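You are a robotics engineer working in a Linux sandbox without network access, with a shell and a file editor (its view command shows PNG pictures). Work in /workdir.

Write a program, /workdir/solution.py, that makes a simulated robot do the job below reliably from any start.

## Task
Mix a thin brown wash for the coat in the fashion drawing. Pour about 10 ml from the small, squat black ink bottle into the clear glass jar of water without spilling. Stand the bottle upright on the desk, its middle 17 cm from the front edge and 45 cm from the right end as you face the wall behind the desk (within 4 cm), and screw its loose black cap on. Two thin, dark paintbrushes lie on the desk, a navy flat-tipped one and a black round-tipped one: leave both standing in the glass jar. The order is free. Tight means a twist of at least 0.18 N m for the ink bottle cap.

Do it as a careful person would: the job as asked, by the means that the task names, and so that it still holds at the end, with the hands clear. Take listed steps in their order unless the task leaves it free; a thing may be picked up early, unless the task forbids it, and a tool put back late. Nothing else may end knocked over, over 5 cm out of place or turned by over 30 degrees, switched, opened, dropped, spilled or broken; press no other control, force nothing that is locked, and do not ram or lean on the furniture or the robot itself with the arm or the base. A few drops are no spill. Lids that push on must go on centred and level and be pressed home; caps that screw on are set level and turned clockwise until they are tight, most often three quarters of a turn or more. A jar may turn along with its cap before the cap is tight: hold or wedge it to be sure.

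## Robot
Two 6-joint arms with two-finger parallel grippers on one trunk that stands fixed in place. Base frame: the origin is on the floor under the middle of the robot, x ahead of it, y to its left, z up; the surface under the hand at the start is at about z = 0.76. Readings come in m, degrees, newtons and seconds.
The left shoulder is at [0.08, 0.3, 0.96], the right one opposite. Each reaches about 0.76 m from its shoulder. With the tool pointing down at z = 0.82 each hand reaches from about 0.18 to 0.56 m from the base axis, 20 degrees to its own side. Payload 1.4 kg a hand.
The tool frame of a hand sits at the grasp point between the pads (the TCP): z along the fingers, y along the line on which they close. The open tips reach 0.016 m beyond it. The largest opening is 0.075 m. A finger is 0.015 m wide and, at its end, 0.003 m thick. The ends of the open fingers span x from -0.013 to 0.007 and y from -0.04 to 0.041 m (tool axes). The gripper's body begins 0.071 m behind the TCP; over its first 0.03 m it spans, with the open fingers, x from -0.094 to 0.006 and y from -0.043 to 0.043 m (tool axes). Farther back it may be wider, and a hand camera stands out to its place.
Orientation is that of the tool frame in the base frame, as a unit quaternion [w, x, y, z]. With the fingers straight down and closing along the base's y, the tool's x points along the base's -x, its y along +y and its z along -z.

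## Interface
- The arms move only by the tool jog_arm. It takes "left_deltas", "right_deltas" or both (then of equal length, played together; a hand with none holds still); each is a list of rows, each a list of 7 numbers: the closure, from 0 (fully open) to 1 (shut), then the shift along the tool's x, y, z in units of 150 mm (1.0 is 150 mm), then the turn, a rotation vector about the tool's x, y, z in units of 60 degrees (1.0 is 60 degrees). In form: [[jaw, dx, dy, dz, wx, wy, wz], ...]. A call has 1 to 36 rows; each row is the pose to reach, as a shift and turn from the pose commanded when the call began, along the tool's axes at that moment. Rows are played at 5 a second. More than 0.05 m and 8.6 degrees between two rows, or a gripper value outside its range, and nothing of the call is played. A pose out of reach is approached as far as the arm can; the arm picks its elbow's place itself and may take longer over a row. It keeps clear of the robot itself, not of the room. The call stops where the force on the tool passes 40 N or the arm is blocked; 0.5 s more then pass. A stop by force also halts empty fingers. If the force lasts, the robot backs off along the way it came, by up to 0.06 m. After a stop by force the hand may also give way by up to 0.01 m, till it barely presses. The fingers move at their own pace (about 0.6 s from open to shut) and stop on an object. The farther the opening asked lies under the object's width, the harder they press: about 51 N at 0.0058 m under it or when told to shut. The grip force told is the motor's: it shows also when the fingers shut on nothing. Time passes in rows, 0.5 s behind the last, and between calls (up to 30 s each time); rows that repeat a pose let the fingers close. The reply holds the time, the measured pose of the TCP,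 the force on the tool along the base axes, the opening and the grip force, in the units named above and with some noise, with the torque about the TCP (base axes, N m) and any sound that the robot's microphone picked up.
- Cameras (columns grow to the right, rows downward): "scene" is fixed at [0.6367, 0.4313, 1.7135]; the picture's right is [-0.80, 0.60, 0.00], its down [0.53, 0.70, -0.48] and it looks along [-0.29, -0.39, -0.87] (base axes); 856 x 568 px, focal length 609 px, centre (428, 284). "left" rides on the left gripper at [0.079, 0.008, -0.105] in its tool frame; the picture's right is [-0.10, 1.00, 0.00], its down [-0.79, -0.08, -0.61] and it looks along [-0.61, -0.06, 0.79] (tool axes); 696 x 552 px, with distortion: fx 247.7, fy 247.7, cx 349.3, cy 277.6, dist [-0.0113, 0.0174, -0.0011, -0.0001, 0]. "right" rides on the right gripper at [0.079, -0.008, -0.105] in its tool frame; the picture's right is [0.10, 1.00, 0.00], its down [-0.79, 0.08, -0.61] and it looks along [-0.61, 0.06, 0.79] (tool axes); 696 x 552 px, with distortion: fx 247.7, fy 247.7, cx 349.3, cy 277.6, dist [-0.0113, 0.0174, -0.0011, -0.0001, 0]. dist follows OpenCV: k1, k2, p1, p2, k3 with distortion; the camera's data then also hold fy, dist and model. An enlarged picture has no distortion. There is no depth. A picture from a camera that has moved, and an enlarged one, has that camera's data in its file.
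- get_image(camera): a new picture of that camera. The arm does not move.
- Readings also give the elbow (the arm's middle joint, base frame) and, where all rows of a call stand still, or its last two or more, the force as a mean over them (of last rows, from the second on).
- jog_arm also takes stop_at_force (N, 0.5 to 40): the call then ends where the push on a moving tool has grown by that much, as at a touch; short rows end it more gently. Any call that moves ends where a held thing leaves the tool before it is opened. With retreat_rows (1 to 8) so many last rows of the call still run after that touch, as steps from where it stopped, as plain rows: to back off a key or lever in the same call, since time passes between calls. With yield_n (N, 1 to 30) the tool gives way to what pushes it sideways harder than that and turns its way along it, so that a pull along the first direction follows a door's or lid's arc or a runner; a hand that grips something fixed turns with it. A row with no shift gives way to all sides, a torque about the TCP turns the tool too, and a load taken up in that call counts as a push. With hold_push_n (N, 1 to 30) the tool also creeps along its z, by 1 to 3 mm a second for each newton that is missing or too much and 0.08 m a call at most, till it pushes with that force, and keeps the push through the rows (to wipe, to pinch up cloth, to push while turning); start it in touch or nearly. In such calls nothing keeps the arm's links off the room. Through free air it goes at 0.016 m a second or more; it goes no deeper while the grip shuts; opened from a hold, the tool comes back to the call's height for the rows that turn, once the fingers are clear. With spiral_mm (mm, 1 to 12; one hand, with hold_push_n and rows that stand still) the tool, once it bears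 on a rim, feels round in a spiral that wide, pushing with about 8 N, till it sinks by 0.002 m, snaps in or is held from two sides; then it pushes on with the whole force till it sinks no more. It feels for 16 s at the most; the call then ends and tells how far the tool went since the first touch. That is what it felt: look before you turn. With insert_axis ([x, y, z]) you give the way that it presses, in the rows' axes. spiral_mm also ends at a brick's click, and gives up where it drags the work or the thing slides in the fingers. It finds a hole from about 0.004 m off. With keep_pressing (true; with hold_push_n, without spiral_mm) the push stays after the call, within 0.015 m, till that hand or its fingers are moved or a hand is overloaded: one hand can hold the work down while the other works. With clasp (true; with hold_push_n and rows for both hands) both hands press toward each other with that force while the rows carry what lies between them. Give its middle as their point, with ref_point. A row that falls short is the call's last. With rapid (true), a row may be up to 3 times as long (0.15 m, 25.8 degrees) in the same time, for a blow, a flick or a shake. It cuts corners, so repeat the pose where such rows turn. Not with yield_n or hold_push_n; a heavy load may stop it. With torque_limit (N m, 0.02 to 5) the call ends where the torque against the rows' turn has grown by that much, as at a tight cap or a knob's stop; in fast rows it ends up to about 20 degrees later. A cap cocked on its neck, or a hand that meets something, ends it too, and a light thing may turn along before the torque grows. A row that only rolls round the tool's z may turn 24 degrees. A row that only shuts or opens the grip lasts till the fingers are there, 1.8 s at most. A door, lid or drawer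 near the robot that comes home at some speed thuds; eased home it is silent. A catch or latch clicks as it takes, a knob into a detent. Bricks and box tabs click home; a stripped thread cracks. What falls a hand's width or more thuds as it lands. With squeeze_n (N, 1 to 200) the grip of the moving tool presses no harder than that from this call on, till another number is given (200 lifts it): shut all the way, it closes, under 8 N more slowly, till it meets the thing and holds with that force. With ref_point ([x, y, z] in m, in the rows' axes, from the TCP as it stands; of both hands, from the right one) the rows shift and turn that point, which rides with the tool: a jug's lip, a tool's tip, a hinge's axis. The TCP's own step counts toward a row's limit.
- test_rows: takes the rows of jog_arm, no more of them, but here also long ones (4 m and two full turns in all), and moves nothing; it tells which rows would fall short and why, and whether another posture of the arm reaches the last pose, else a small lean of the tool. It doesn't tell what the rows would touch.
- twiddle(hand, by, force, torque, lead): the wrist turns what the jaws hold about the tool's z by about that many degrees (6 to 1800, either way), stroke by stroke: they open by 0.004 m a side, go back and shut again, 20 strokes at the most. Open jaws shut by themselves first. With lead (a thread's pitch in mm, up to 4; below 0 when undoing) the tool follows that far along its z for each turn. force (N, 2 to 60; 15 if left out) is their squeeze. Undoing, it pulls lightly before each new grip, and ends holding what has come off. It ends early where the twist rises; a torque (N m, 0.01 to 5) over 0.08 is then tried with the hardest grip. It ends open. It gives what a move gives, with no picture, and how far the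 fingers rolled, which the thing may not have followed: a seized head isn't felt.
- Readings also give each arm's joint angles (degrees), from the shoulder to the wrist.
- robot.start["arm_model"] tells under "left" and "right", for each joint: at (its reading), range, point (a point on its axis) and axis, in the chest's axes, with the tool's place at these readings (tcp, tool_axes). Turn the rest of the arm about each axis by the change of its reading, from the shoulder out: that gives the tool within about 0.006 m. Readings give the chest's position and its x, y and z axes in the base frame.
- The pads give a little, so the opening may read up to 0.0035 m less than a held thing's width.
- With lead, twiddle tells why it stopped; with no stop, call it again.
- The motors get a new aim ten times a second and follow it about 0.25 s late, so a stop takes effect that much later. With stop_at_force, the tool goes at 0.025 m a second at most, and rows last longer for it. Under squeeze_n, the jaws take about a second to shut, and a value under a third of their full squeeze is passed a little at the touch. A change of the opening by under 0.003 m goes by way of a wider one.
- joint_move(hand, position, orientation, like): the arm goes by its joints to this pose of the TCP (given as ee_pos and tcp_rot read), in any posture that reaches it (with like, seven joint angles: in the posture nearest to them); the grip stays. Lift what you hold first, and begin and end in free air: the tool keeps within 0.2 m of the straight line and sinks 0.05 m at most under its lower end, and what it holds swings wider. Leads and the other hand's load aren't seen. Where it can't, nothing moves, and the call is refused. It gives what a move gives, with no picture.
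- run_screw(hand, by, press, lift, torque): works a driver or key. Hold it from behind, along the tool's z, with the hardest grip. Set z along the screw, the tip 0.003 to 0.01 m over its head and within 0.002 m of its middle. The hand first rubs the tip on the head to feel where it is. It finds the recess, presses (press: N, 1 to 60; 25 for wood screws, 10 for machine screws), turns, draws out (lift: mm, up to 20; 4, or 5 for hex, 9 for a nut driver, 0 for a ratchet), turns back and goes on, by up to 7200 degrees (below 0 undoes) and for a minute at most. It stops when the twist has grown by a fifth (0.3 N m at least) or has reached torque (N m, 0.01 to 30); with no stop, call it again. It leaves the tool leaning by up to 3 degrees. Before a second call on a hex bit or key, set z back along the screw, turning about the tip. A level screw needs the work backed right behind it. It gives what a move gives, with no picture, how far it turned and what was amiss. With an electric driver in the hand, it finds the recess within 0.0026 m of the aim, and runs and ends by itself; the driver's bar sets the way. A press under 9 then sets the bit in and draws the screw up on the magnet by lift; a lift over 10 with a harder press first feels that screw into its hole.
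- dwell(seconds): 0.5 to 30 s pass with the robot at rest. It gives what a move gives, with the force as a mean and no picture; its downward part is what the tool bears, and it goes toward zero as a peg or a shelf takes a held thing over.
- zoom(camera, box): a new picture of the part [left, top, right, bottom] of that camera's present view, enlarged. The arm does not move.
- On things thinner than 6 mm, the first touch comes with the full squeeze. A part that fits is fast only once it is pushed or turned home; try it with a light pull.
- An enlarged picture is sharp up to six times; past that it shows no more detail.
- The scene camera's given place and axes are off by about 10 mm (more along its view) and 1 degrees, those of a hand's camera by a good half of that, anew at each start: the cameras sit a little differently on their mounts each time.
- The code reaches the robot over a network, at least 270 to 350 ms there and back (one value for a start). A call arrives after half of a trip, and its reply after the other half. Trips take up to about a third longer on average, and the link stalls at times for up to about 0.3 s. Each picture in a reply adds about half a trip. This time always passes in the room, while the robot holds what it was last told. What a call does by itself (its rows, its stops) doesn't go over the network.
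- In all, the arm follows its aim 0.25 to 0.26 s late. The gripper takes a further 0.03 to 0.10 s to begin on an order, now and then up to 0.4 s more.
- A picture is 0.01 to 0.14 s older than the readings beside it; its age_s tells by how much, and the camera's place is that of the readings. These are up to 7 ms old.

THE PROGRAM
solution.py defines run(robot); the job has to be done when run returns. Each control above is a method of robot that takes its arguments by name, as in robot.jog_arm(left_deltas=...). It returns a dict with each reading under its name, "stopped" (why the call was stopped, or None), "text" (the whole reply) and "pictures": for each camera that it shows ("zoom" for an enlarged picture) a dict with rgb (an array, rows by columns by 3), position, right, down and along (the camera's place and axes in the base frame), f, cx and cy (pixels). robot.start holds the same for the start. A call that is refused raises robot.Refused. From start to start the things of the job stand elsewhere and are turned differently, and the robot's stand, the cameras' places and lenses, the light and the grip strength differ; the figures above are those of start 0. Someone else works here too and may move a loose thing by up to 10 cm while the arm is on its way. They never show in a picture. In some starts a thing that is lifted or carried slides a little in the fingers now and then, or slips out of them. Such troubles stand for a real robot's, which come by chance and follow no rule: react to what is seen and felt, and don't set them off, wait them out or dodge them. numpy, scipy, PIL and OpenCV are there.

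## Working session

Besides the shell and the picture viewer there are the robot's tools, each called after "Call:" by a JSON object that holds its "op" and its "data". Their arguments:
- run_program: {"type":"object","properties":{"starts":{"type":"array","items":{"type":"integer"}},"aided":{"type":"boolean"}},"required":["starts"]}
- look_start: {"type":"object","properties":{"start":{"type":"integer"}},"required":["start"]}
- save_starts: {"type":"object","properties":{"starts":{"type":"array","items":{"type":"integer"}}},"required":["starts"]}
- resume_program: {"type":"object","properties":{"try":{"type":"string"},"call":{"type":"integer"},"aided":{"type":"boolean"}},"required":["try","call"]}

Start 0 reads:
time_s: 0.0
left_ee_pos: [0.3951, 0.3023, 0.8876]
left_tcp_rot: [-0.003, 0.0, 1.0, 0.003]
left_force: [-1.1, 0.0, 0.5]
left_torque: [0.01, -0.02, 0.01]
left_opening: 0.0749
left_finger_force: 0.1
left_joint angles: [-0.2, 26.6, 0.0, 93.0, 60.9, 90.3, -0.2]
left_elbow: [0.1981, 0.3011, 1.196]
right_ee_pos: [0.3944, -0.2999, 0.8842]
right_tcp_rot: [-0.007, -0.004, 1.0, -0.004]
right_force: [-0.3, -1.0, 0.6]
right_torque: [-0.02, 0.0, -0.03]
right_opening: 0.0749
right_finger_force: 0.1
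right_joint angles: [0.2, 26.9, 0.0, 93.4, 60.5, 90.4, -0.3]
right_elbow: [0.1989, -0.2991, 1.1949]
chest position: [0.0, 0.0001, 0.9598]
chest axes: [[1.0, 0.0, 0.0], [0.0, 1.0, 0.0], [0.0, 0.0, 1.0]]
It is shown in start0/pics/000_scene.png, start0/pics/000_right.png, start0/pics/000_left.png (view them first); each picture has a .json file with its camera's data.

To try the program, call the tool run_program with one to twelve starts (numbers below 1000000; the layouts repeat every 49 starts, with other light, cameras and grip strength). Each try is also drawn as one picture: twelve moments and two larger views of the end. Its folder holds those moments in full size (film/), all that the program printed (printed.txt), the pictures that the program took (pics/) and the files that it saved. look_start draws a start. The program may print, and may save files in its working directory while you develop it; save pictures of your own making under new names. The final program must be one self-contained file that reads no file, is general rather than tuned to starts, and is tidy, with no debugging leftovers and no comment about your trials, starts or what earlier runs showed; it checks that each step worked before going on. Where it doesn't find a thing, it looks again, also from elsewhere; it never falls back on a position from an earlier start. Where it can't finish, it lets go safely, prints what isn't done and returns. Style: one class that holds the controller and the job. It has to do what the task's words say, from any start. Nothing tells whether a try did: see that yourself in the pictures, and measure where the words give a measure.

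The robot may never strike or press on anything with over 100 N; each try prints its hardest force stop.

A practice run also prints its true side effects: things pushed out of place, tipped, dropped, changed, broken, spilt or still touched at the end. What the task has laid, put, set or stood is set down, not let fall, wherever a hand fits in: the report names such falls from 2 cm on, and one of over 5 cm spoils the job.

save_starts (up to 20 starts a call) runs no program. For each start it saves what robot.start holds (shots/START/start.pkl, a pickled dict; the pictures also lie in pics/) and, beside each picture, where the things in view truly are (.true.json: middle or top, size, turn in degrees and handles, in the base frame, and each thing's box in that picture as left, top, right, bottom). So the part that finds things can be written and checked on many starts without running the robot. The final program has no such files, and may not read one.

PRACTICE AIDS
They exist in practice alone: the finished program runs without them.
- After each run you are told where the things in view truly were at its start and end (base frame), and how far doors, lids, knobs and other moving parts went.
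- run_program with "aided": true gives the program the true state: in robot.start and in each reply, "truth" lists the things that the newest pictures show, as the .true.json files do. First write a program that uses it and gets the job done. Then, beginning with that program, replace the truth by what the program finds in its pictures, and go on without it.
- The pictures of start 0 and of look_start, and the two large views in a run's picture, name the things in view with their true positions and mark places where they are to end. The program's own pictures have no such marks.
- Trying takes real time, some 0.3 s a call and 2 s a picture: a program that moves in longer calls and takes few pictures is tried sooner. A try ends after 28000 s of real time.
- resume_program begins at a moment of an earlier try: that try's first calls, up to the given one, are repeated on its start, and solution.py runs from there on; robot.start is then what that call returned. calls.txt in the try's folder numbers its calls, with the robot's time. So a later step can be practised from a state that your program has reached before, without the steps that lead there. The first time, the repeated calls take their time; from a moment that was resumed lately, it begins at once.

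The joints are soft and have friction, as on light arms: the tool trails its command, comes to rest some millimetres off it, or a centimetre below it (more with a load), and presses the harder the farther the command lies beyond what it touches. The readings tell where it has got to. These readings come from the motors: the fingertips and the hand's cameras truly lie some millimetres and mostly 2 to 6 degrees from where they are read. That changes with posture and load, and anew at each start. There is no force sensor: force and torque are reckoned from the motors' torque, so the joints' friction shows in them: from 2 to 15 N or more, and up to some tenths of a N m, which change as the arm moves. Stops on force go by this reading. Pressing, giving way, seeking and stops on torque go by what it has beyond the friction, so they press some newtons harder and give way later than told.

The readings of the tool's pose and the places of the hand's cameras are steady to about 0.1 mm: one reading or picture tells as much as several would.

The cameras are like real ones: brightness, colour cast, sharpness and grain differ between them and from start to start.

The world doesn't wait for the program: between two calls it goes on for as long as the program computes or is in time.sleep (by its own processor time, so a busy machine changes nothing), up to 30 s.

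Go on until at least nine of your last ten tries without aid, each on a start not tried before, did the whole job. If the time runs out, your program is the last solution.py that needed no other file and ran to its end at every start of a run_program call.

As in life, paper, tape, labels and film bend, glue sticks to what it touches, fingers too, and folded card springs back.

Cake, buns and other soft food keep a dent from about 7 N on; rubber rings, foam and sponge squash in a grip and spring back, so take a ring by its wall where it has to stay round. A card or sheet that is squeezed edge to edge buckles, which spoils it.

```bash
cd /workdir; ls -laR . | head -50; for f in start0/pics/*.json; do echo $f; cat $f; echo; done; nproc; free -g; python3 -c "import sys; print(sys.version)"; pip list 2>/dev/null
```

```text
.:
total 16
drwxr-xr-x  4 agent agent 4096 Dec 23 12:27 .
drwxr-xr-x 22 root  root  4096 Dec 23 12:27 ..
drwxr-xr-x  2 agent agent 4096 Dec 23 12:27 pics
drwxr-xr-x  3 agent agent 4096 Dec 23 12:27 start0

./pics:
total 8
drwxr-xr-x 2 agent agent 4096 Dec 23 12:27 .
drwxr-xr-x 4 agent agent 4096 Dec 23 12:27 ..

./start0:
total 12
drwxr-xr-x 3 agent agent 4096 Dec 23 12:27 .
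drwxr-xr-x 4 agent agent 4096 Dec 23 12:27 ..
drwxr-xr-x 2 agent agent 4096 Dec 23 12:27 pics

./start0/pics:
total 1748
drwxr-xr-x 2 agent agent   4096 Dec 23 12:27 .
drwxr-xr-x 3 agent agent   4096 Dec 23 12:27 ..
-rw-r--r-- 1 agent agent    279 Jan  1  1970 000_left.json
-rw-r--r-- 1 agent agent 509226 Jan  1  1970 000_left.png
-rw-r--r-- 1 agent agent    277 Jan  1  1970 000_right.json
-rw-r--r-- 1 agent agent 510458 Jan  1  1970 000_right.png
-rw-r--r-- 1 agent agent    197 Jan  1  1970 000_scene.json
-rw-r--r-- 1 agent agent 744097 Jan  1  1970 000_scene.png
start0/pics/000_left.json
{"position": [0.3168, 0.3102, 0.9935], "right": [0.0983, 0.9952, 0.0057], "down": [0.7911, -0.0816, 0.6062], "along": [0.6037, -0.0551, -0.7953], "f": 247.7, "cx": 349.3, "cy": 277.6, "fy": 247.7, "dist": [-0.0113, 0.0174, -0.0011, -0.0001, 0], "model": "radial", "age_s": 0.032}
start0/pics/000_right.json
{"position": [0.3172, -0.308, 0.9905], "right": [-0.105, 0.9944, -0.0044], "down": [0.7942, 0.0866, 0.6014], "along": [0.5985, 0.0597, -0.7989], "f": 247.7, "cx": 349.3, "cy": 277.6, "fy": 247.7, "dist": [-0.0113, 0.0174, -0.0011, -0.0001, 0], "model": "radial", "age_s": 0.05}
start0/pics/000_scene.json
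{"position": [0.6367, 0.4313, 1.7135], "right": [-0.7997, 0.6003, 0.0], "down": [0.5251, 0.6995, -0.4847], "along": [-0.291, -0.3876, -0.8747], "f": 609.1, "cx": 428.0, "cy": 284.0, "age_s": 0.023}
2
               total        used        free      shared  buff/cache   available
Mem:               3           0           3           0           0           3
Swap:              0           0           0
3.13.15 (main, Aug  5 2026, 12:25:43) [GCC 15.3.0]
```

View /workdir/start0/pics/000_scene.png

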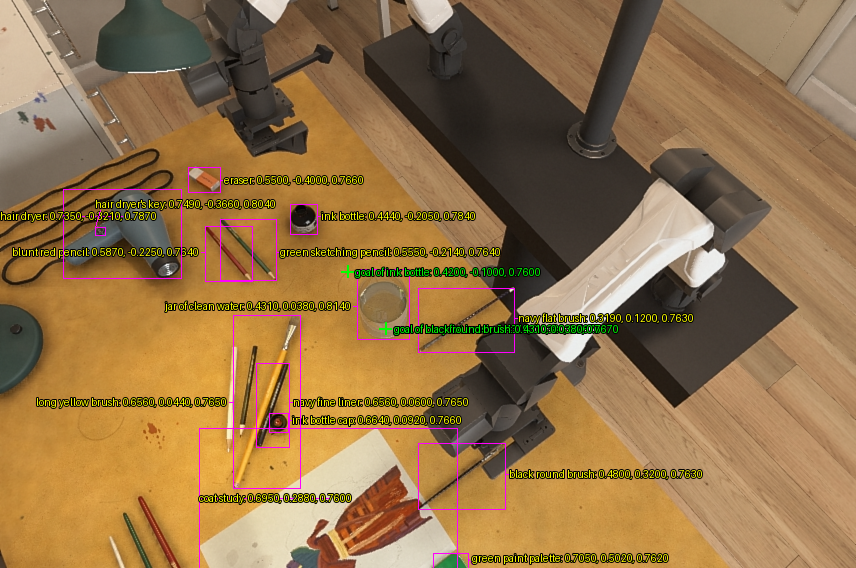

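View /workdir/start0/pics/000_right.png

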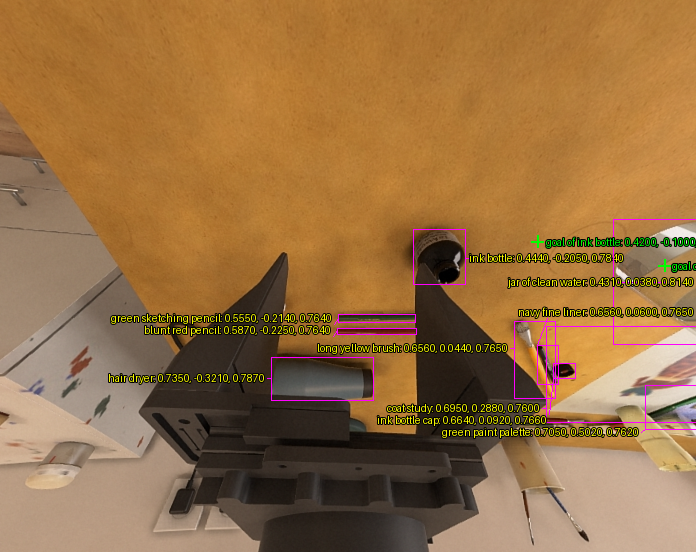

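View /workdir/start0/pics/000_left.png

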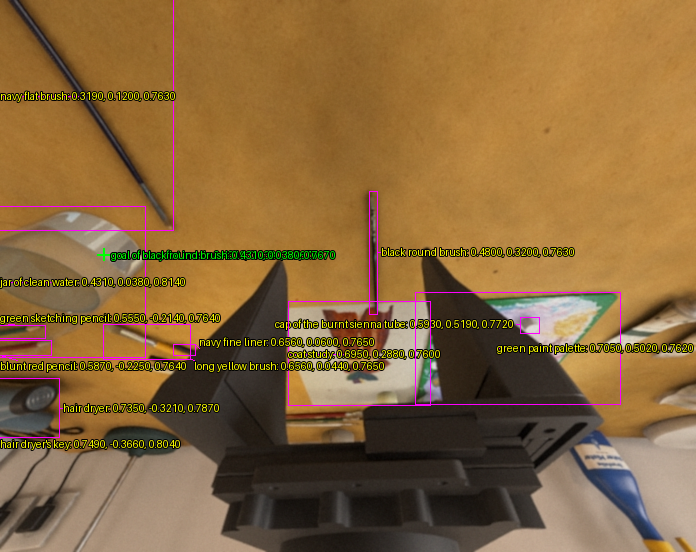

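Call:
{"op": "save_starts", "data": {"starts": [0,1,2,3,4,5,6,7,8,9,10,11,12,13,14,15,16,17,18,19]}}

```text
shots/0: start.pkl, pics/000_scene.true.json, pics/000_right.true.json, pics/000_left.true.json
shots/1: start.pkl, pics/000_scene.true.json, pics/000_right.true.json, pics/000_left.true.json
shots/2: start.pkl, pics/000_scene.true.json, pics/000_right.true.json, pics/000_left.true.json
shots/3: start.pkl, pics/000_scene.true.json, pics/000_right.true.json, pics/000_left.true.json
shots/4: start.pkl, pics/000_scene.true.json, pics/000_right.true.json, pics/000_left.true.json
shots/5: start.pkl, pics/000_scene.true.json, pics/000_right.true.json, pics/000_left.true.json
shots/6: start.pkl, pics/000_scene.true.json, pics/000_right.true.json, pics/000_left.true.json
shots/7: start.pkl, pics/000_scene.true.json, pics/000_right.true.json, pics/000_left.true.json
shots/8: start.pkl, pics/000_scene.true.json, pics/000_right.true.json, pics/000_left.true.json
shots/9: start.pkl, pics/000_scene.true.json, pics/000_right.true.json, pics/000_left.true.json
shots/10: start.pkl, pics/000_scene.true.json, pics/000_right.true.json, pics/000_left.true.json
shots/11: start.pkl, pics/000_scene.true.json, pics/000_right.true.json, pics/000_left.true.json
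shots/12: start.pkl, pics/000_scene.true.json, pics/000_right.true.json, pics/000_left.true.json
shots/13: start.pkl, pics/000_scene.true.json, pics/000_right.true.json, pics/000_left.true.json
shots/14: start.pkl, pics/000_scene.true.json, pics/000_right.true.json, pics/000_left.true.json
shots/15: start.pkl, pics/000_scene.true.json, pics/000_right.true.json, pics/000_left.true.json
shots/16: start.pkl, pics/000_scene.true.json, pics/000_right.true.json, pics/000_left.true.json
shots/17: start.pkl, pics/000_scene.true.json, pics/000_right.true.json, pics/000_left.true.json
shots/18: start.pkl, pics/000_scene.true.json, pics/000_right.true.json, pics/000_left.true.json
shots/19: start.pkl, pics/000_scene.true.json, pics/000_right.true.json, pics/000_left.true.json
```

```bash
cd /workdir; ls shots/0 shots/0/pics; cat shots/0/pics/000_scene.true.json; python3 -c "
import pickle
s=pickle.load(open('shots/0/start.pkl','rb'))
for k,v in s.items():
    if k=='pictures':
        for c,p in v.items():
            print(c,{kk:(vv if kk!='rgb' else vv.shape) for kk,vv in p.items()})
    else: print(k,repr(v))
"; python3 -c "
import numpy, scipy, cv2, PIL
print(numpy.__version__, scipy.__version__, cv2.__version__, PIL.__version__)"; python3 -c "import matplotlib; print(matplotlib.__version__)"; python3 -c "import sklearn"; python3 -c "import torch"; which gcc
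```

```text
shots/0:
pics
start.pkl

shots/0/pics:
000_left.json
000_left.png
000_left.true.json
000_right.json
000_right.png
000_right.true.json
000_scene.json
000_scene.png
000_scene.true.json
{"time_s": 0.0, "things": [{"name": "ink bottle", "centre": [0.444, -0.205, 0.784], "size": [0.046, 0.045, 0.048], "yaw": -120.0, "tilt": 0, "foot_top_z": [0.76, 0.808], "box": [290, 204, 317, 234]}, {"name": "jar of clean water", "centre": [0.431, 0.038, 0.814], "size": [0.08, 0.08, 0.108], "yaw": -74.0, "tilt": 0, "foot_top_z": [0.76, 0.868], "box": [357, 269, 409, 339]}, {"name": "front right of the desk", "top": [0.38, -0.25, 0.76], "size": [0.4, 0.2], "yaw": -90.0}, {"name": "navy flat brush", "centre": [0.319, 0.12, 0.763], "size": [0.006, 0.005, 0.201], "yaw": -90.0, "tilt": 90, "foot_top_z": [0.759, 0.766], "box": [418, 288, 514, 352]}, {"name": "black round brush", "centre": [0.48, 0.32, 0.763], "size": [0.005, 0.005, 0.16], "yaw": 90.0, "tilt": 90, "foot_top_z": [0.76, 0.765], "box": [418, 443, 505, 509]}, {"name": "green sketching pencil", "centre": [0.555, -0.214, 0.764], "size": [0.009, 0.007, 0.17], "yaw": 7.0, "tilt": 90, "foot_top_z": [0.76, 0.767], "box": [220, 219, 276, 280]}, {"name": "eraser", "centre": [0.55, -0.4, 0.766], "size": [0.062, 0.022, 0.012], "yaw": -70.0, "tilt": 0, "foot_top_z": [0.76, 0.772], "box": [188, 167, 220, 192]}, {"name": "blunt red pencil", "centre": [0.587, -0.225, 0.764], "size": [0.009, 0.007, 0.15], "yaw": 6.0, "tilt": 90, "foot_top_z": [0.76, 0.767], "box": [205, 226, 252, 281]}, {"name": "cap of the burnt sienna tube", "centre": [0.593, 0.519, 0.772], "size": [0.017, 0.016, 0.014], "yaw": -90.0, "tilt": 0, "foot_top_z": [0.765, 0.778]}, {"name": "hair dryer", "centre": [0.735, -0.321, 0.787], "size": [0.164, 0.175, 0.076], "yaw":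 -91.0, "tilt": 9, "foot_top_z": [0.733, 0.841], "box": [63, 189, 181, 278]}, {"name": "coat study", "centre": [0.695, 0.288, 0.76], "corners": [[0.842, 0.181, 0.76], [0.845, 0.391, 0.76], [0.548, 0.395, 0.76], [0.545, 0.185, 0.76]], "top_z": 0.76, "own_corners": [[0.548, 0.395, 0.76], [0.545, 0.185, 0.76], [0.842, 0.181, 0.76], [0.845, 0.391, 0.76]], "lies_open": 1.0, "box": [199, 428, 457, 568]}, {"name": "ink bottle cap", "centre": [0.664, 0.092, 0.766], "size": [0.027, 0.026, 0.012], "yaw": -90.0, "tilt": 180, "foot_top_z": [0.76, 0.772], "box": [269, 413, 288, 432]}, {"name": "hair dryer's key", "centre": [0.749, -0.366, 0.804], "handles": [[0.749, -0.366, 0.806]], "moves": "slides", "axis": [-0.15, -0.04, -0.99], "now": -0.0, "shut_open": [0.0, 0.002], "box": [95, 227, 105, 235]}, {"name": "navy fine liner", "centre": [0.656, 0.06, 0.765], "size": [0.009, 0.009, 0.134], "yaw": -48.0, "tilt": 90, "foot_top_z": [0.76, 0.769], "box": [256, 363, 289, 447]}, {"name": "long yellow brush", "centre": [0.656, 0.044, 0.765], "size": [0.017, 0.011, 0.283], "yaw": 132.0, "tilt": 90, "foot_top_z": [0.759, 0.772], "box": [233, 315, 300, 488]}, {"name": "green paint palette", "centre": [0.705, 0.502, 0.762], "size": [0.217, 0.308, 0.005], "yaw": -91.0, "tilt": 0, "foot_top_z": [0.76, 0.765], "box": [433, 553, 468, 568]}]}stopped None
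text 'time_s: 0.0\nleft_ee_pos: [0.3951, 0.3023, 0.8876]\nleft_tcp_rot: [-0.003, 0.0, 1.0, 0.003]\nleft_force: [-1.1, 0.0, 0.5]\nleft_torque: [0.01, -0.02, 0.01]\nleft_opening: 0.0749\nleft_finger_force: 0.1\nleft_joint angles: [-0.2, 26.6, 0.0, 93.0, 60.9, 90.3, -0.2]\nleft_elbow: [0.1981, 0.3011, 1.196]\nright_ee_pos: [0.3944, -0.2999, 0.8842]\nright_tcp_rot: [-0.007, -0.004, 1.0, -0.004]\nright_force: [-0.3, -1.0, 0.6]\nright_torque: [-0.02, 0.0, -0.03]\nright_opening: 0.0749\nright_finger_force: 0.1\nright_joint angles: [0.2, 26.9, 0.0, 93.4, 60.5, 90.4, -0.3]\nright_elbow: [0.1989, -0.2991, 1.1949]\nchest position: [0.0, 0.0001, 0.9598]\nchest axes: [[1.0, 0.0, 0.0], [0.0, 1.0, 0.0], [0.0, 0.0, 1.0]]'
time_s 0.0
left_ee_pos [0.3951, 0.3023, 0.8876]
left_tcp_rot [-0.003, 0.0, 1.0, 0.003]
left_force [-1.1, 0.0, 0.5]
left_torque [0.01, -0.02, 0.01]
left_opening 0.0749
left_finger_force 0.1
left_joint angles [-0.2, 26.6, 0.0, 93.0, 60.9, 90.3, -0.2]
left_elbow [0.1981, 0.3011, 1.196]
right_ee_pos [0.3944, -0.2999, 0.8842]
right_tcp_rot [-0.007, -0.004, 1.0, -0.004]
right_force [-0.3, -1.0, 0.6]
right_torque [-0.02, 0.0, -0.03]
right_opening 0.0749
right_finger_force 0.1
right_joint angles [0.2, 26.9, 0.0, 93.4, 60.5, 90.4, -0.3]
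right_elbow [0.1989, -0.2991, 1.1949]
chest position [0.0, 0.0001, 0.9598]
chest axes [[1.0, 0.0, 0.0], [0.0, 1.0, 0.0], [0.0, 0.0, 1.0]]
scene {'position': array([0.6367, 0.4313, 1.7135]), 'right': array([-0.7997,  0.6003,  0.    ]), 'down': array([ 0.5251,  0.6995, -0.4847]), 'along': array([-0.291 , -0.3876, -0.8747]), 'f': 609.1, 'cx': 428.0, 'cy': 284.0, 'age_s': 0.023, 'rgb': (568, 856, 3)}
right {'position': array([ 0.3172, -0.308 ,  0.9905]), 'right': array([-0.105 ,  0.9944, -0.0044]), 'down': array([0.7942, 0.0866, 0.6014]), 'along': array([ 0.5985,  0.0597, -0.7989]), 'f': 247.7, 'cx': 349.3, 'cy': 277.6, 'fy': 247.7, 'dist': array([-0.0113,  0.0174, -0.0011, -0.0001,  0.    ]), 'model': 'radial', 'age_s': 0.05, 'rgb': (552, 696, 3)}
left {'position': array([0.3168, 0.3102, 0.9935]), 'right': array([0.0983, 0.9952, 0.0057]), 'down': array([ 0.7911, -0.0816,  0.6062]), 'along': array([ 0.6037, -0.0551, -0.7953]), 'f': 247.7, 'cx': 349.3, 'cy': 277.6, 'fy': 247.7, 'dist': array([-0.0113,  0.0174, -0.0011, -0.0001,  0.    ]), 'model': 'radial', 'age_s': 0.032, 'rgb': (552, 696, 3)}
arm_model {'left': {'at': [-0.24, 26.55, 0.0, 92.98, 60.89, 90.34, -0.22], 'range': [[-148.0, 173.0], [-88.0, 118.0], [0.0, 0.0], [2.0, 175.0], [-88.0, 88.0], [2.0, 178.0], [-118.0, 118.0]], 'point': [[0.06, 0.3, -0.0409], [0.08, 0.3001, 0.0], [0.08, 0.3001, 0.0], [0.198, 0.3005, 0.2362], [0.4407, 0.3016, 0.1676], [0.4797, 0.3017, 0.0933], [0.4399, 0.3018, 0.0583]], 'axis': [[0.0, 0.0, -1.0], [-0.0042, 1.0, 0.0], [0.0, 0.0, 0.0], [-0.0042, 1.0, 0.0], [-0.0042, 1.0, 0.0], [1.0, 0.0042, -0.0073], [0.0074, -0.0059, 1.0]], 'slides': [False, False, False, False, False, False, False], 'tcp': [0.395, 0.3025, -0.0724], 'tool_axes': [[-1.0, -0.0003, 0.0073], [-0.0003, 1.0, 0.0059], [-0.0074, 0.0059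, -1.0]]}, 'right': {'at': [0.25, 26.89, 0.0, 93.35, 60.52, 90.36, -0.27], 'range': [[-148.0, 173.0], [-88.0, 118.0], [0.0, 0.0], [2.0, 175.0], [-88.0, 88.0], [2.0, 178.0], [-118.0, 118.0]], 'point': [[0.06, -0.3, -0.0409], [0.08, -0.2999, 0.0], [0.08, -0.2999, 0.0], [0.1994, -0.2994, 0.2355], [0.4413, -0.2983, 0.1639], [0.4798, -0.2982, 0.0894], [0.4398, -0.2986, 0.0546]], 'axis': [[0.0, 0.0, 1.0], [-0.0043, 1.0, 0.0], [0.0, 0.0, 0.0], [-0.0043, 1.0, 0.0], [-0.0043, 1.0, 0.0], [-0.9999, -0.0043, 0.0132], [-0.0132, -0.0064, -0.9999]], 'slides': [False, False, False, False, False, False, False], 'tcp': [0.3941, -0.2998, -0.0758], 'tool_axes': [[-0.9999, -0.0089, 0.0132], [-0.009, 0.9999, -0.0062], [-0.0132, -0.0064, -0.9999]]}}
2.3.5 1.16.1 4.12.0 12.3.0Traceback (most recent call last):
  File "<string>", line 1, in <module>
    import matplotlib; print(matplotlib.__version__)
    ^^^^^^^^^^^^^^^^^
ModuleNotFoundError: No module named 'matplotlib'
Traceback (most recent call last):
  File "<string>", line 1, in <module>
    import sklearn
ModuleNotFoundError: No module named 'sklearn'
Traceback (most recent call last):
  File "<string>", line 1, in <module>
    import torch
ModuleNotFoundError: No module named 'torch'
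which: no gcc in (/usr/local/sbin:/usr/local/bin:/usr/sbin:/usr/bin:/sbin:/bin)
```

Call:
{"op": "save_starts", "data": {"starts": [20,21,22,23,24,25,26,27,28,29,30,31,32,33,34,35,36,37,38,39]}}

```text
shots/20: start.pkl, pics/000_scene.true.json, pics/000_right.true.json, pics/000_left.true.json
shots/21: start.pkl, pics/000_scene.true.json, pics/000_right.true.json, pics/000_left.true.json
shots/22: start.pkl, pics/000_scene.true.json, pics/000_right.true.json, pics/000_left.true.json
shots/23: start.pkl, pics/000_scene.true.json, pics/000_right.true.json, pics/000_left.true.json
shots/24: start.pkl, pics/000_scene.true.json, pics/000_right.true.json, pics/000_left.true.json
shots/25: start.pkl, pics/000_scene.true.json, pics/000_right.true.json, pics/000_left.true.json
shots/26: start.pkl, pics/000_scene.true.json, pics/000_right.true.json, pics/000_left.true.json
shots/27: start.pkl, pics/000_scene.true.json, pics/000_right.true.json, pics/000_left.true.json
shots/28: start.pkl, pics/000_scene.true.json, pics/000_right.true.json, pics/000_left.true.json
shots/29: start.pkl, pics/000_scene.true.json, pics/000_right.true.json, pics/000_left.true.json
shots/30: start.pkl, pics/000_scene.true.json, pics/000_right.true.json, pics/000_left.true.json
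shots/31: start.pkl, pics/000_scene.true.json, pics/000_right.true.json, pics/000_left.true.json
shots/32: start.pkl, pics/000_scene.true.json, pics/000_right.true.json, pics/000_left.true.json
shots/33: start.pkl, pics/000_scene.true.json, pics/000_right.true.json, pics/000_left.true.json
shots/34: start.pkl, pics/000_scene.true.json, pics/000_right.true.json, pics/000_left.true.json
shots/35: start.pkl, pics/000_scene.true.json, pics/000_right.true.json, pics/000_left.true.json
shots/36: start.pkl, pics/000_scene.true.json, pics/000_right.true.json, pics/000_left.true.json
shots/37: start.pkl, pics/000_scene.true.json, pics/000_right.true.json, pics/000_left.true.json
shots/38: start.pkl, pics/000_scene.true.json, pics/000_right.true.json, pics/000_left.true.json
shots/39: start.pkl, pics/000_scene.true.json, pics/000_right.true.json, pics/000_left.true.json
```

Call:
{"op": "save_starts", "data": {"starts": [40,41,42,43,44,45,46,47,48,49,50,51]}}

```text
shots/40: start.pkl, pics/000_scene.true.json, pics/000_right.true.json, pics/000_left.true.json
shots/41: start.pkl, pics/000_scene.true.json, pics/000_right.true.json, pics/000_left.true.json
shots/42: start.pkl, pics/000_scene.true.json, pics/000_right.true.json, pics/000_left.true.json
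shots/43: start.pkl, pics/000_scene.true.json, pics/000_right.true.json, pics/000_left.true.json
shots/44: start.pkl, pics/000_scene.true.json, pics/000_right.true.json, pics/000_left.true.json
shots/45: start.pkl, pics/000_scene.true.json, pics/000_right.true.json, pics/000_left.true.json
shots/46: start.pkl, pics/000_scene.true.json, pics/000_right.true.json, pics/000_left.true.json
shots/47: start.pkl, pics/000_scene.true.json, pics/000_right.true.json, pics/000_left.true.json
shots/48: start.pkl, pics/000_scene.true.json, pics/000_right.true.json, pics/000_left.true.json
shots/49: start.pkl, pics/000_scene.true.json, pics/000_right.true.json, pics/000_left.true.json
shots/50: start.pkl, pics/000_scene.true.json, pics/000_right.true.json, pics/000_left.true.json
shots/51: start.pkl, pics/000_scene.true.json, pics/000_right.true.json, pics/000_left.true.json
```

```bash
cd /workdir; mkdir -p dev view; cat > dev/summ.py <<'E'
import json,pickle,sys
names=['ink bottle','jar of clean water','ink bottle cap','navy flat brush','black round brush','front right of the desk']
for s in range(52):
    try: t=json.load(open(f'shots/{s}/pics/000_scene.true.json'))['things']
    except Exception as e: continue
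    d={x['name']:x for x in t}
    st=pickle.load(open(f'shots/{s}/start.pkl','rb'))
    out=f'{s:2d} '
    for n in names:
        x=d.get(n)
        if x is None: out+=' | none'; continue
        c=x.get('centre',x.get('top'))
        out+=f" | {c[0]:.3f} {c[1]:6.3f} {c[2]:.3f} y{x['yaw']:5.0f} t{x.get('tilt',0):3d}"
    print(out)
E
python3 dev/summ.py
```

```text
 0  | 0.444 -0.205 0.784 y -120 t  0 | 0.431  0.038 0.814 y  -74 t  0 | 0.664  0.092 0.766 y  -90 t180 | 0.319  0.120 0.763 y  -90 t 90 | 0.480  0.320 0.763 y   90 t 90 | 0.380 -0.250 0.760 y  -90 t  0
 1  | 0.529 -0.216 0.784 y  132 t  0 | 0.462  0.209 0.814 y  101 t  0 | 0.714  0.092 0.766 y  -90 t180 | 0.369  0.120 0.763 y  -90 t 90 | 0.530  0.320 0.763 y   90 t 90 | 0.430 -0.250 0.760 y  -90 t  0
 2  | 0.521 -0.237 0.784 y  170 t  0 | 0.391 -0.056 0.814 y  138 t  0 | 0.714  0.042 0.766 y  -90 t180 | 0.369  0.070 0.763 y  -90 t 90 | 0.530  0.270 0.763 y   90 t 90 | 0.430 -0.300 0.760 y  -90 t  0
 3  | 0.484 -0.055 0.784 y  -64 t  0 | 0.477  0.092 0.814 y   78 t  0 | 0.664  0.092 0.766 y  -90 t180 | 0.319  0.120 0.763 y  -90 t 90 | 0.480  0.320 0.763 y   90 t 90 | 0.380 -0.250 0.760 y  -90 t  0
 4  | 0.491 -0.372 0.784 y   77 t  0 | 0.503  0.090 0.814 y   42 t  0 | none | 0.369  0.020 0.763 y  -90 t 90 | 0.530  0.220 0.763 y   90 t 90 | 0.430 -0.350 0.760 y  -90 t  0
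 5  | 0.734 -0.225 0.784 y  180 t  0 | 0.483 -0.129 0.814 y  174 t  0 | 0.652  0.146 0.766 y  -45 t180 | 0.389 -0.078 0.763 y  -45 t 90 | 0.361  0.177 0.763 y  135 t 90 | 0.693 -0.297 0.760 y  -45 t  0
 6  | 0.523 -0.279 0.784 y   84 t  0 | 0.423  0.010 0.814 y  -80 t  0 | 0.714  0.092 0.766 y  -90 t180 | 0.369  0.120 0.763 y  -90 t 90 | 0.530  0.320 0.763 y   90 t 90 | 0.430 -0.250 0.760 y  -90 t  0
 7  | 0.443 -0.267 0.784 y  110 t  0 | 0.418 -0.060 0.814 y -108 t  0 | 0.664  0.042 0.766 y  -90 t180 | 0.319  0.070 0.763 y  -90 t 90 | 0.480  0.270 0.763 y   90 t 90 | 0.380 -0.300 0.760 y  -90 t  0
 8  | 0.507 -0.291 0.784 y  101 t  0 | 0.489  0.085 0.814 y  -70 t  0 | none | 0.369  0.020 0.763 y  -90 t 90 | 0.530  0.220 0.763 y   90 t 90 | 0.430 -0.350 0.760 y  -90 t  0
 9  | 0.719 -0.209 0.784 y  136 t  0 | 0.484 -0.117 0.814 y -114 t  0 | 0.652  0.146 0.766 y  -45 t180 | 0.389 -0.078 0.763 y  -45 t 90 | 0.361  0.177 0.763 y  135 t 90 | 0.693 -0.297 0.760 y  -45 t  0
10  | 0.449 -0.246 0.784 y   11 t  0 | 0.399  0.195 0.814 y -161 t  0 | 0.664  0.092 0.766 y  -90 t180 | 0.319  0.120 0.763 y  -90 t 90 | 0.480  0.320 0.763 y   90 t 90 | 0.380 -0.250 0.760 y  -90 t  0
11  | 0.457 -0.323 0.784 y -146 t  0 | 0.411  0.126 0.814 y  -21 t  0 | 0.664  0.042 0.766 y  -90 t180 | 0.319  0.070 0.763 y  -90 t 90 | 0.480  0.270 0.763 y   90 t 90 | 0.380 -0.300 0.760 y  -90 t  0
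12  | 0.473 -0.342 0.784 y  -17 t  0 | 0.472 -0.056 0.814 y   67 t  0 | 0.664  0.042 0.766 y  -90 t180 | 0.319  0.070 0.763 y  -90 t 90 | 0.480  0.270 0.763 y   90 t 90 | 0.380 -0.300 0.760 y  -90 t  0
13  | 0.408 -0.288 0.784 y  -83 t  0 | 0.403  0.037 0.814 y   73 t  0 | 0.614  0.092 0.766 y  -90 t180 | 0.269  0.120 0.763 y  -90 t 90 | 0.430  0.320 0.763 y   90 t 90 | 0.330 -0.250 0.760 y  -90 t  0
14  | 0.471 -0.334 0.784 y   62 t  0 | 0.406 -0.033 0.814 y  116 t  0 | 0.664  0.042 0.766 y  -90 t180 | 0.319  0.070 0.763 y  -90 t 90 | 0.480  0.270 0.763 y   90 t 90 | 0.380 -0.300 0.760 y  -90 t  0
15  | 0.451 -0.356 0.784 y  164 t  0 | 0.476  0.050 0.814 y   75 t  0 | 0.664  0.042 0.766 y  -90 t180 | 0.319  0.070 0.763 y  -90 t 90 | 0.480  0.270 0.763 y   90 t 90 | 0.380 -0.300 0.760 y  -90 t  0
16  | 0.520 -0.202 0.784 y   -1 t  0 | 0.439  0.015 0.814 y  -27 t  0 | 0.714  0.092 0.766 y  -90 t180 | 0.369  0.120 0.763 y  -90 t 90 | 0.530  0.320 0.763 y   90 t 90 | 0.430 -0.250 0.760 y  -90 t  0
17  | 0.453 -0.189 0.784 y -158 t  0 | 0.441  0.036 0.814 y -176 t  0 | 0.664  0.092 0.766 y  -90 t180 | 0.319  0.120 0.763 y  -90 t 90 | 0.480  0.320 0.763 y   90 t 90 | 0.380 -0.250 0.760 y  -90 t  0
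18  | 0.486 -0.209 0.784 y -173 t  0 | 0.457 -0.015 0.814 y  -94 t  0 | 0.664  0.092 0.766 y  -90 t180 | 0.319  0.120 0.763 y  -90 t 90 | 0.480  0.320 0.763 y   90 t 90 | 0.380 -0.250 0.760 y  -90 t  0
19  | 0.540 -0.293 0.784 y -159 t  0 | 0.469 -0.045 0.814 y -150 t  0 | 0.714  0.042 0.766 y  -90 t180 | 0.369  0.070 0.763 y  -90 t 90 | 0.530  0.270 0.763 y   90 t 90 | 0.430 -0.300 0.760 y  -90 t  0
20  | 0.533 -0.301 0.784 y   95 t  0 | 0.436  0.020 0.814 y   99 t  0 | 0.714  0.092 0.766 y  -90 t180 | 0.369  0.120 0.763 y  -90 t 90 | 0.530  0.320 0.763 y   90 t 90 | 0.430 -0.250 0.760 y  -90 t  0
21  | 0.474 -0.221 0.784 y  176 t  0 | 0.395  0.142 0.814 y   89 t  0 | 0.664  0.042 0.766 y  -90 t180 | 0.319  0.070 0.763 y  -90 t 90 | 0.480  0.270 0.763 y   90 t 90 | 0.380 -0.300 0.760 y  -90 t  0
22  | 0.472 -0.193 0.784 y  117 t  0 | 0.481  0.009 0.814 y    4 t  0 | 0.664  0.092 0.766 y  -90 t180 | 0.319  0.120 0.763 y  -90 t 90 | 0.480  0.320 0.763 y   90 t 90 | 0.380 -0.250 0.760 y  -90 t  0
23  | 0.397 -0.324 0.784 y  180 t  0 | 0.422  0.117 0.814 y -177 t  0 | 0.614  0.042 0.766 y  -90 t180 | 0.269  0.070 0.763 y  -90 t 90 | 0.430  0.270 0.763 y   90 t 90 | 0.330 -0.300 0.760 y  -90 t  0
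24  | 0.537 -0.309 0.784 y  142 t  0 | 0.502  0.135 0.814 y -109 t  0 | 0.714  0.042 0.766 y  -90 t180 | 0.369  0.070 0.763 y  -90 t 90 | 0.530  0.270 0.763 y   90 t 90 | 0.430 -0.300 0.760 y  -90 t  0
25  | 0.422 -0.295 0.784 y -172 t  0 | 0.425  0.076 0.814 y   72 t  0 | none | 0.269  0.020 0.763 y  -90 t 90 | 0.430  0.220 0.763 y   90 t 90 | 0.330 -0.350 0.760 y  -90 t  0
26  | 0.444 -0.343 0.784 y  -85 t  0 | 0.480  0.127 0.814 y   14 t  0 | 0.664  0.042 0.766 y  -90 t180 | 0.319  0.070 0.763 y  -90 t 90 | 0.480  0.270 0.763 y   90 t 90 | 0.380 -0.300 0.760 y  -90 t  0
27  | 0.471 -0.298 0.784 y   41 t  0 | 0.478  0.129 0.814 y   20 t  0 | 0.664  0.042 0.766 y  -90 t180 | 0.319  0.070 0.763 y  -90 t 90 | 0.480  0.270 0.763 y   90 t 90 | 0.380 -0.300 0.760 y  -90 t  0
28  | 0.740 -0.223 0.784 y  -47 t  0 | 0.462 -0.135 0.814 y -138 t  0 | 0.652  0.146 0.766 y  -45 t180 | 0.389 -0.078 0.763 y  -45 t 90 | 0.361  0.177 0.763 y  135 t 90 | 0.693 -0.297 0.760 y  -45 t  0
29  | 0.718 -0.210 0.784 y  116 t  0 | 0.452 -0.104 0.814 y   49 t  0 | 0.652  0.146 0.766 y  -45 t180 | 0.389 -0.078 0.763 y  -45 t 90 | 0.361  0.177 0.763 y  135 t 90 | 0.693 -0.297 0.760 y  -45 t  0
30  | 0.528 -0.328 0.784 y  132 t  0 | 0.514 -0.007 0.814 y -102 t  0 | 0.714  0.042 0.766 y  -90 t180 | 0.369  0.070 0.763 y  -90 t 90 | 0.530  0.270 0.763 y   90 t 90 | 0.430 -0.300 0.760 y  -90 t  0
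31  | 0.443 -0.389 0.784 y -134 t  0 | 0.474 -0.076 0.814 y  148 t  0 | none | 0.319  0.020 0.763 y  -90 t 90 | 0.480  0.220 0.763 y   90 t 90 | 0.380 -0.350 0.760 y  -90 t  0
32  | 0.203 -0.477 0.784 y  -76 t  0 | 0.272 -0.191 0.814 y -101 t  0 | none | 0.311 -0.141 0.763 y -135 t 90 | 0.566 -0.113 0.763 y   45 t 90 | 0.092 -0.445 0.760 y -135 t  0
33  | 0.483 -0.193 0.784 y  -67 t  0 | 0.466  0.151 0.814 y  165 t  0 | 0.664  0.042 0.766 y  -90 t180 | 0.319  0.070 0.763 y  -90 t 90 | 0.480  0.270 0.763 y   90 t 90 | 0.380 -0.300 0.760 y  -90 t  0
34  | 0.498 -0.239 0.784 y   94 t  0 | 0.411 -0.048 0.814 y -134 t  0 | 0.714  0.042 0.766 y  -90 t180 | 0.369  0.070 0.763 y  -90 t 90 | 0.530  0.270 0.763 y   90 t 90 | 0.430 -0.300 0.760 y  -90 t  0
35  | 0.536 -0.352 0.784 y -139 t  0 | 0.452 -0.090 0.814 y  -35 t  0 | none | 0.369  0.020 0.763 y  -90 t 90 | 0.530  0.220 0.763 y   90 t 90 | 0.430 -0.350 0.760 y  -90 t  0
36  | 0.444 -0.275 0.784 y  -26 t  0 | 0.483 -0.087 0.814 y -174 t  0 | none | 0.319  0.020 0.763 y  -90 t 90 | 0.480  0.220 0.763 y   90 t 90 | 0.380 -0.350 0.760 y  -90 t  0
37  | 0.536 -0.301 0.784 y   50 t  0 | 0.415 -0.033 0.814 y -164 t  0 | 0.714  0.042 0.766 y  -90 t180 | 0.369  0.070 0.763 y  -90 t 90 | 0.530  0.270 0.763 y   90 t 90 | 0.430 -0.300 0.760 y  -90 t  0
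38  | 0.530 -0.307 0.784 y -159 t  0 | 0.471 -0.072 0.814 y  -33 t  0 | none | 0.369  0.020 0.763 y  -90 t 90 | 0.530  0.220 0.763 y   90 t 90 | 0.430 -0.350 0.760 y  -90 t  0
39  | 0.492 -0.277 0.784 y -122 t  0 | 0.436 -0.048 0.814 y  107 t  0 | none | 0.369  0.020 0.763 y  -90 t 90 | 0.530  0.220 0.763 y   90 t 90 | 0.430 -0.350 0.760 y  -90 t  0
40  | 0.538 -0.290 0.784 y  -23 t  0 | 0.527  0.051 0.814 y   60 t  0 | 0.714  0.042 0.766 y  -90 t180 | 0.369  0.070 0.763 y  -90 t 90 | 0.530  0.270 0.763 y   90 t 90 | 0.430 -0.300 0.760 y  -90 t  0
41  | 0.725 -0.223 0.784 y  160 t  0 | 0.484 -0.067 0.814 y   17 t  0 | 0.652  0.146 0.766 y  -45 t180 | 0.389 -0.078 0.763 y  -45 t 90 | 0.361  0.177 0.763 y  135 t 90 | 0.693 -0.297 0.760 y  -45 t  0
42  | 0.428 -0.200 0.784 y -146 t  0 | 0.409  0.156 0.814 y -170 t  0 | 0.614  0.042 0.766 y  -90 t180 | 0.269  0.070 0.763 y  -90 t 90 | 0.430  0.270 0.763 y   90 t 90 | 0.330 -0.300 0.760 y  -90 t  0
43  | 0.448  0.238 0.784 y  -33 t  0 | 0.311  0.211 0.814 y -176 t  0 | 0.475  0.464 0.766 y  -45 t180 | 0.212  0.240 0.763 y  -45 t 90 | 0.184  0.495 0.763 y  135 t 90 | 0.516  0.021 0.760 y  -45 t  0
44  | 0.537 -0.293 0.784 y  155 t  0 | 0.416  0.020 0.814 y  -81 t  0 | 0.714  0.042 0.766 y  -90 t180 | 0.369  0.070 0.763 y  -90 t 90 | 0.530  0.270 0.763 y   90 t 90 | 0.430 -0.300 0.760 y  -90 t  0
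45  | 0.421 -0.394 0.784 y -161 t  0 | 0.333 -0.102 0.814 y  -31 t  0 | none | 0.269  0.020 0.763 y  -90 t 90 | 0.430  0.220 0.763 y   90 t 90 | 0.330 -0.350 0.760 y  -90 t  0
46  | 0.530 -0.301 0.784 y  -92 t  0 | 0.467 -0.056 0.814 y   10 t  0 | 0.714  0.042 0.766 y  -90 t180 | 0.369  0.070 0.763 y  -90 t 90 | 0.530  0.270 0.763 y   90 t 90 | 0.430 -0.300 0.760 y  -90 t  0
47  | 0.491 -0.228 0.784 y  -88 t  0 | 0.389  0.061 0.814 y  128 t  0 | 0.714  0.092 0.766 y  -90 t180 | 0.369  0.120 0.763 y  -90 t 90 | 0.530  0.320 0.763 y   90 t 90 | 0.430 -0.250 0.760 y  -90 t  0
48  | 0.469 -0.251 0.784 y   97 t  0 | 0.423  0.008 0.814 y    0 t  0 | 0.664  0.042 0.766 y  -90 t180 | 0.319  0.070 0.763 y  -90 t 90 | 0.480  0.270 0.763 y   90 t 90 | 0.380 -0.300 0.760 y  -90 t  0
49  | 0.444 -0.205 0.784 y -120 t  0 | 0.431  0.038 0.814 y  -74 t  0 | 0.664  0.092 0.766 y  -90 t180 | 0.319  0.120 0.763 y  -90 t 90 | 0.480  0.320 0.763 y   90 t 90 | 0.380 -0.250 0.760 y  -90 t  0
50  | 0.529 -0.216 0.784 y  132 t  0 | 0.462  0.209 0.814 y  101 t  0 | 0.714  0.092 0.766 y  -90 t180 | 0.369  0.120 0.763 y  -90 t 90 | 0.530  0.320 0.763 y   90 t 90 | 0.430 -0.250 0.760 y  -90 t  0
51  | 0.521 -0.237 0.784 y  170 t  0 | 0.391 -0.056 0.814 y  138 t  0 | 0.714  0.042 0.766 y  -90 t180 | 0.369  0.070 0.763 y  -90 t 90 | 0.530  0.270 0.763 y   90 t 90 | 0.430 -0.300 0.760 y  -90 t  0
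```

```bash
cd /workdir; cat > dev/mont.py <<'E'
import sys,cv2,numpy as np
def mont(files,out,cols=2,scale=1.0,labels=None):
    ims=[]
    for i,f in enumerate(files):
        im=cv2.imread(f) if isinstance(f,str) else f
        if scale!=1: im=cv2.resize(im,None,fx=scale,fy=scale,interpolation=cv2.INTER_AREA if scale<1 else cv2.INTER_CUBIC)
        im=np.ascontiguousarray(im)
        lab=labels[i] if labels else (f[-28:] if isinstance(f,str) else str(i))
        cv2.putText(im,lab,(4,14),cv2.FONT_HERSHEY_SIMPLEX,0.45,(0,255,255),1,cv2.LINE_AA)
        ims.append(im)
    H=max(i.shape[0] for i in ims);W=max(i.shape[1] for i in ims)
    rows=(len(ims)+cols-1)//cols
    M=np.zeros((rows*H,cols*W,3),np.uint8)
    for k,im in enumerate(ims):
        r,c=divmod(k,cols); M[r*H:r*H+im.shape[0],c*W:c*W+im.shape[1]]=im
    cv2.imwrite(out,M)
if __name__=='__main__':
    mont(sys.argv[4:],sys.argv[1],int(sys.argv[2]),float(sys.argv[3]))
E
python3 dev/mont.py view/a.png 2 1 shots/{1,4,5,32,43,45}/pics/000_scene.png
```

```text
(no output)
```

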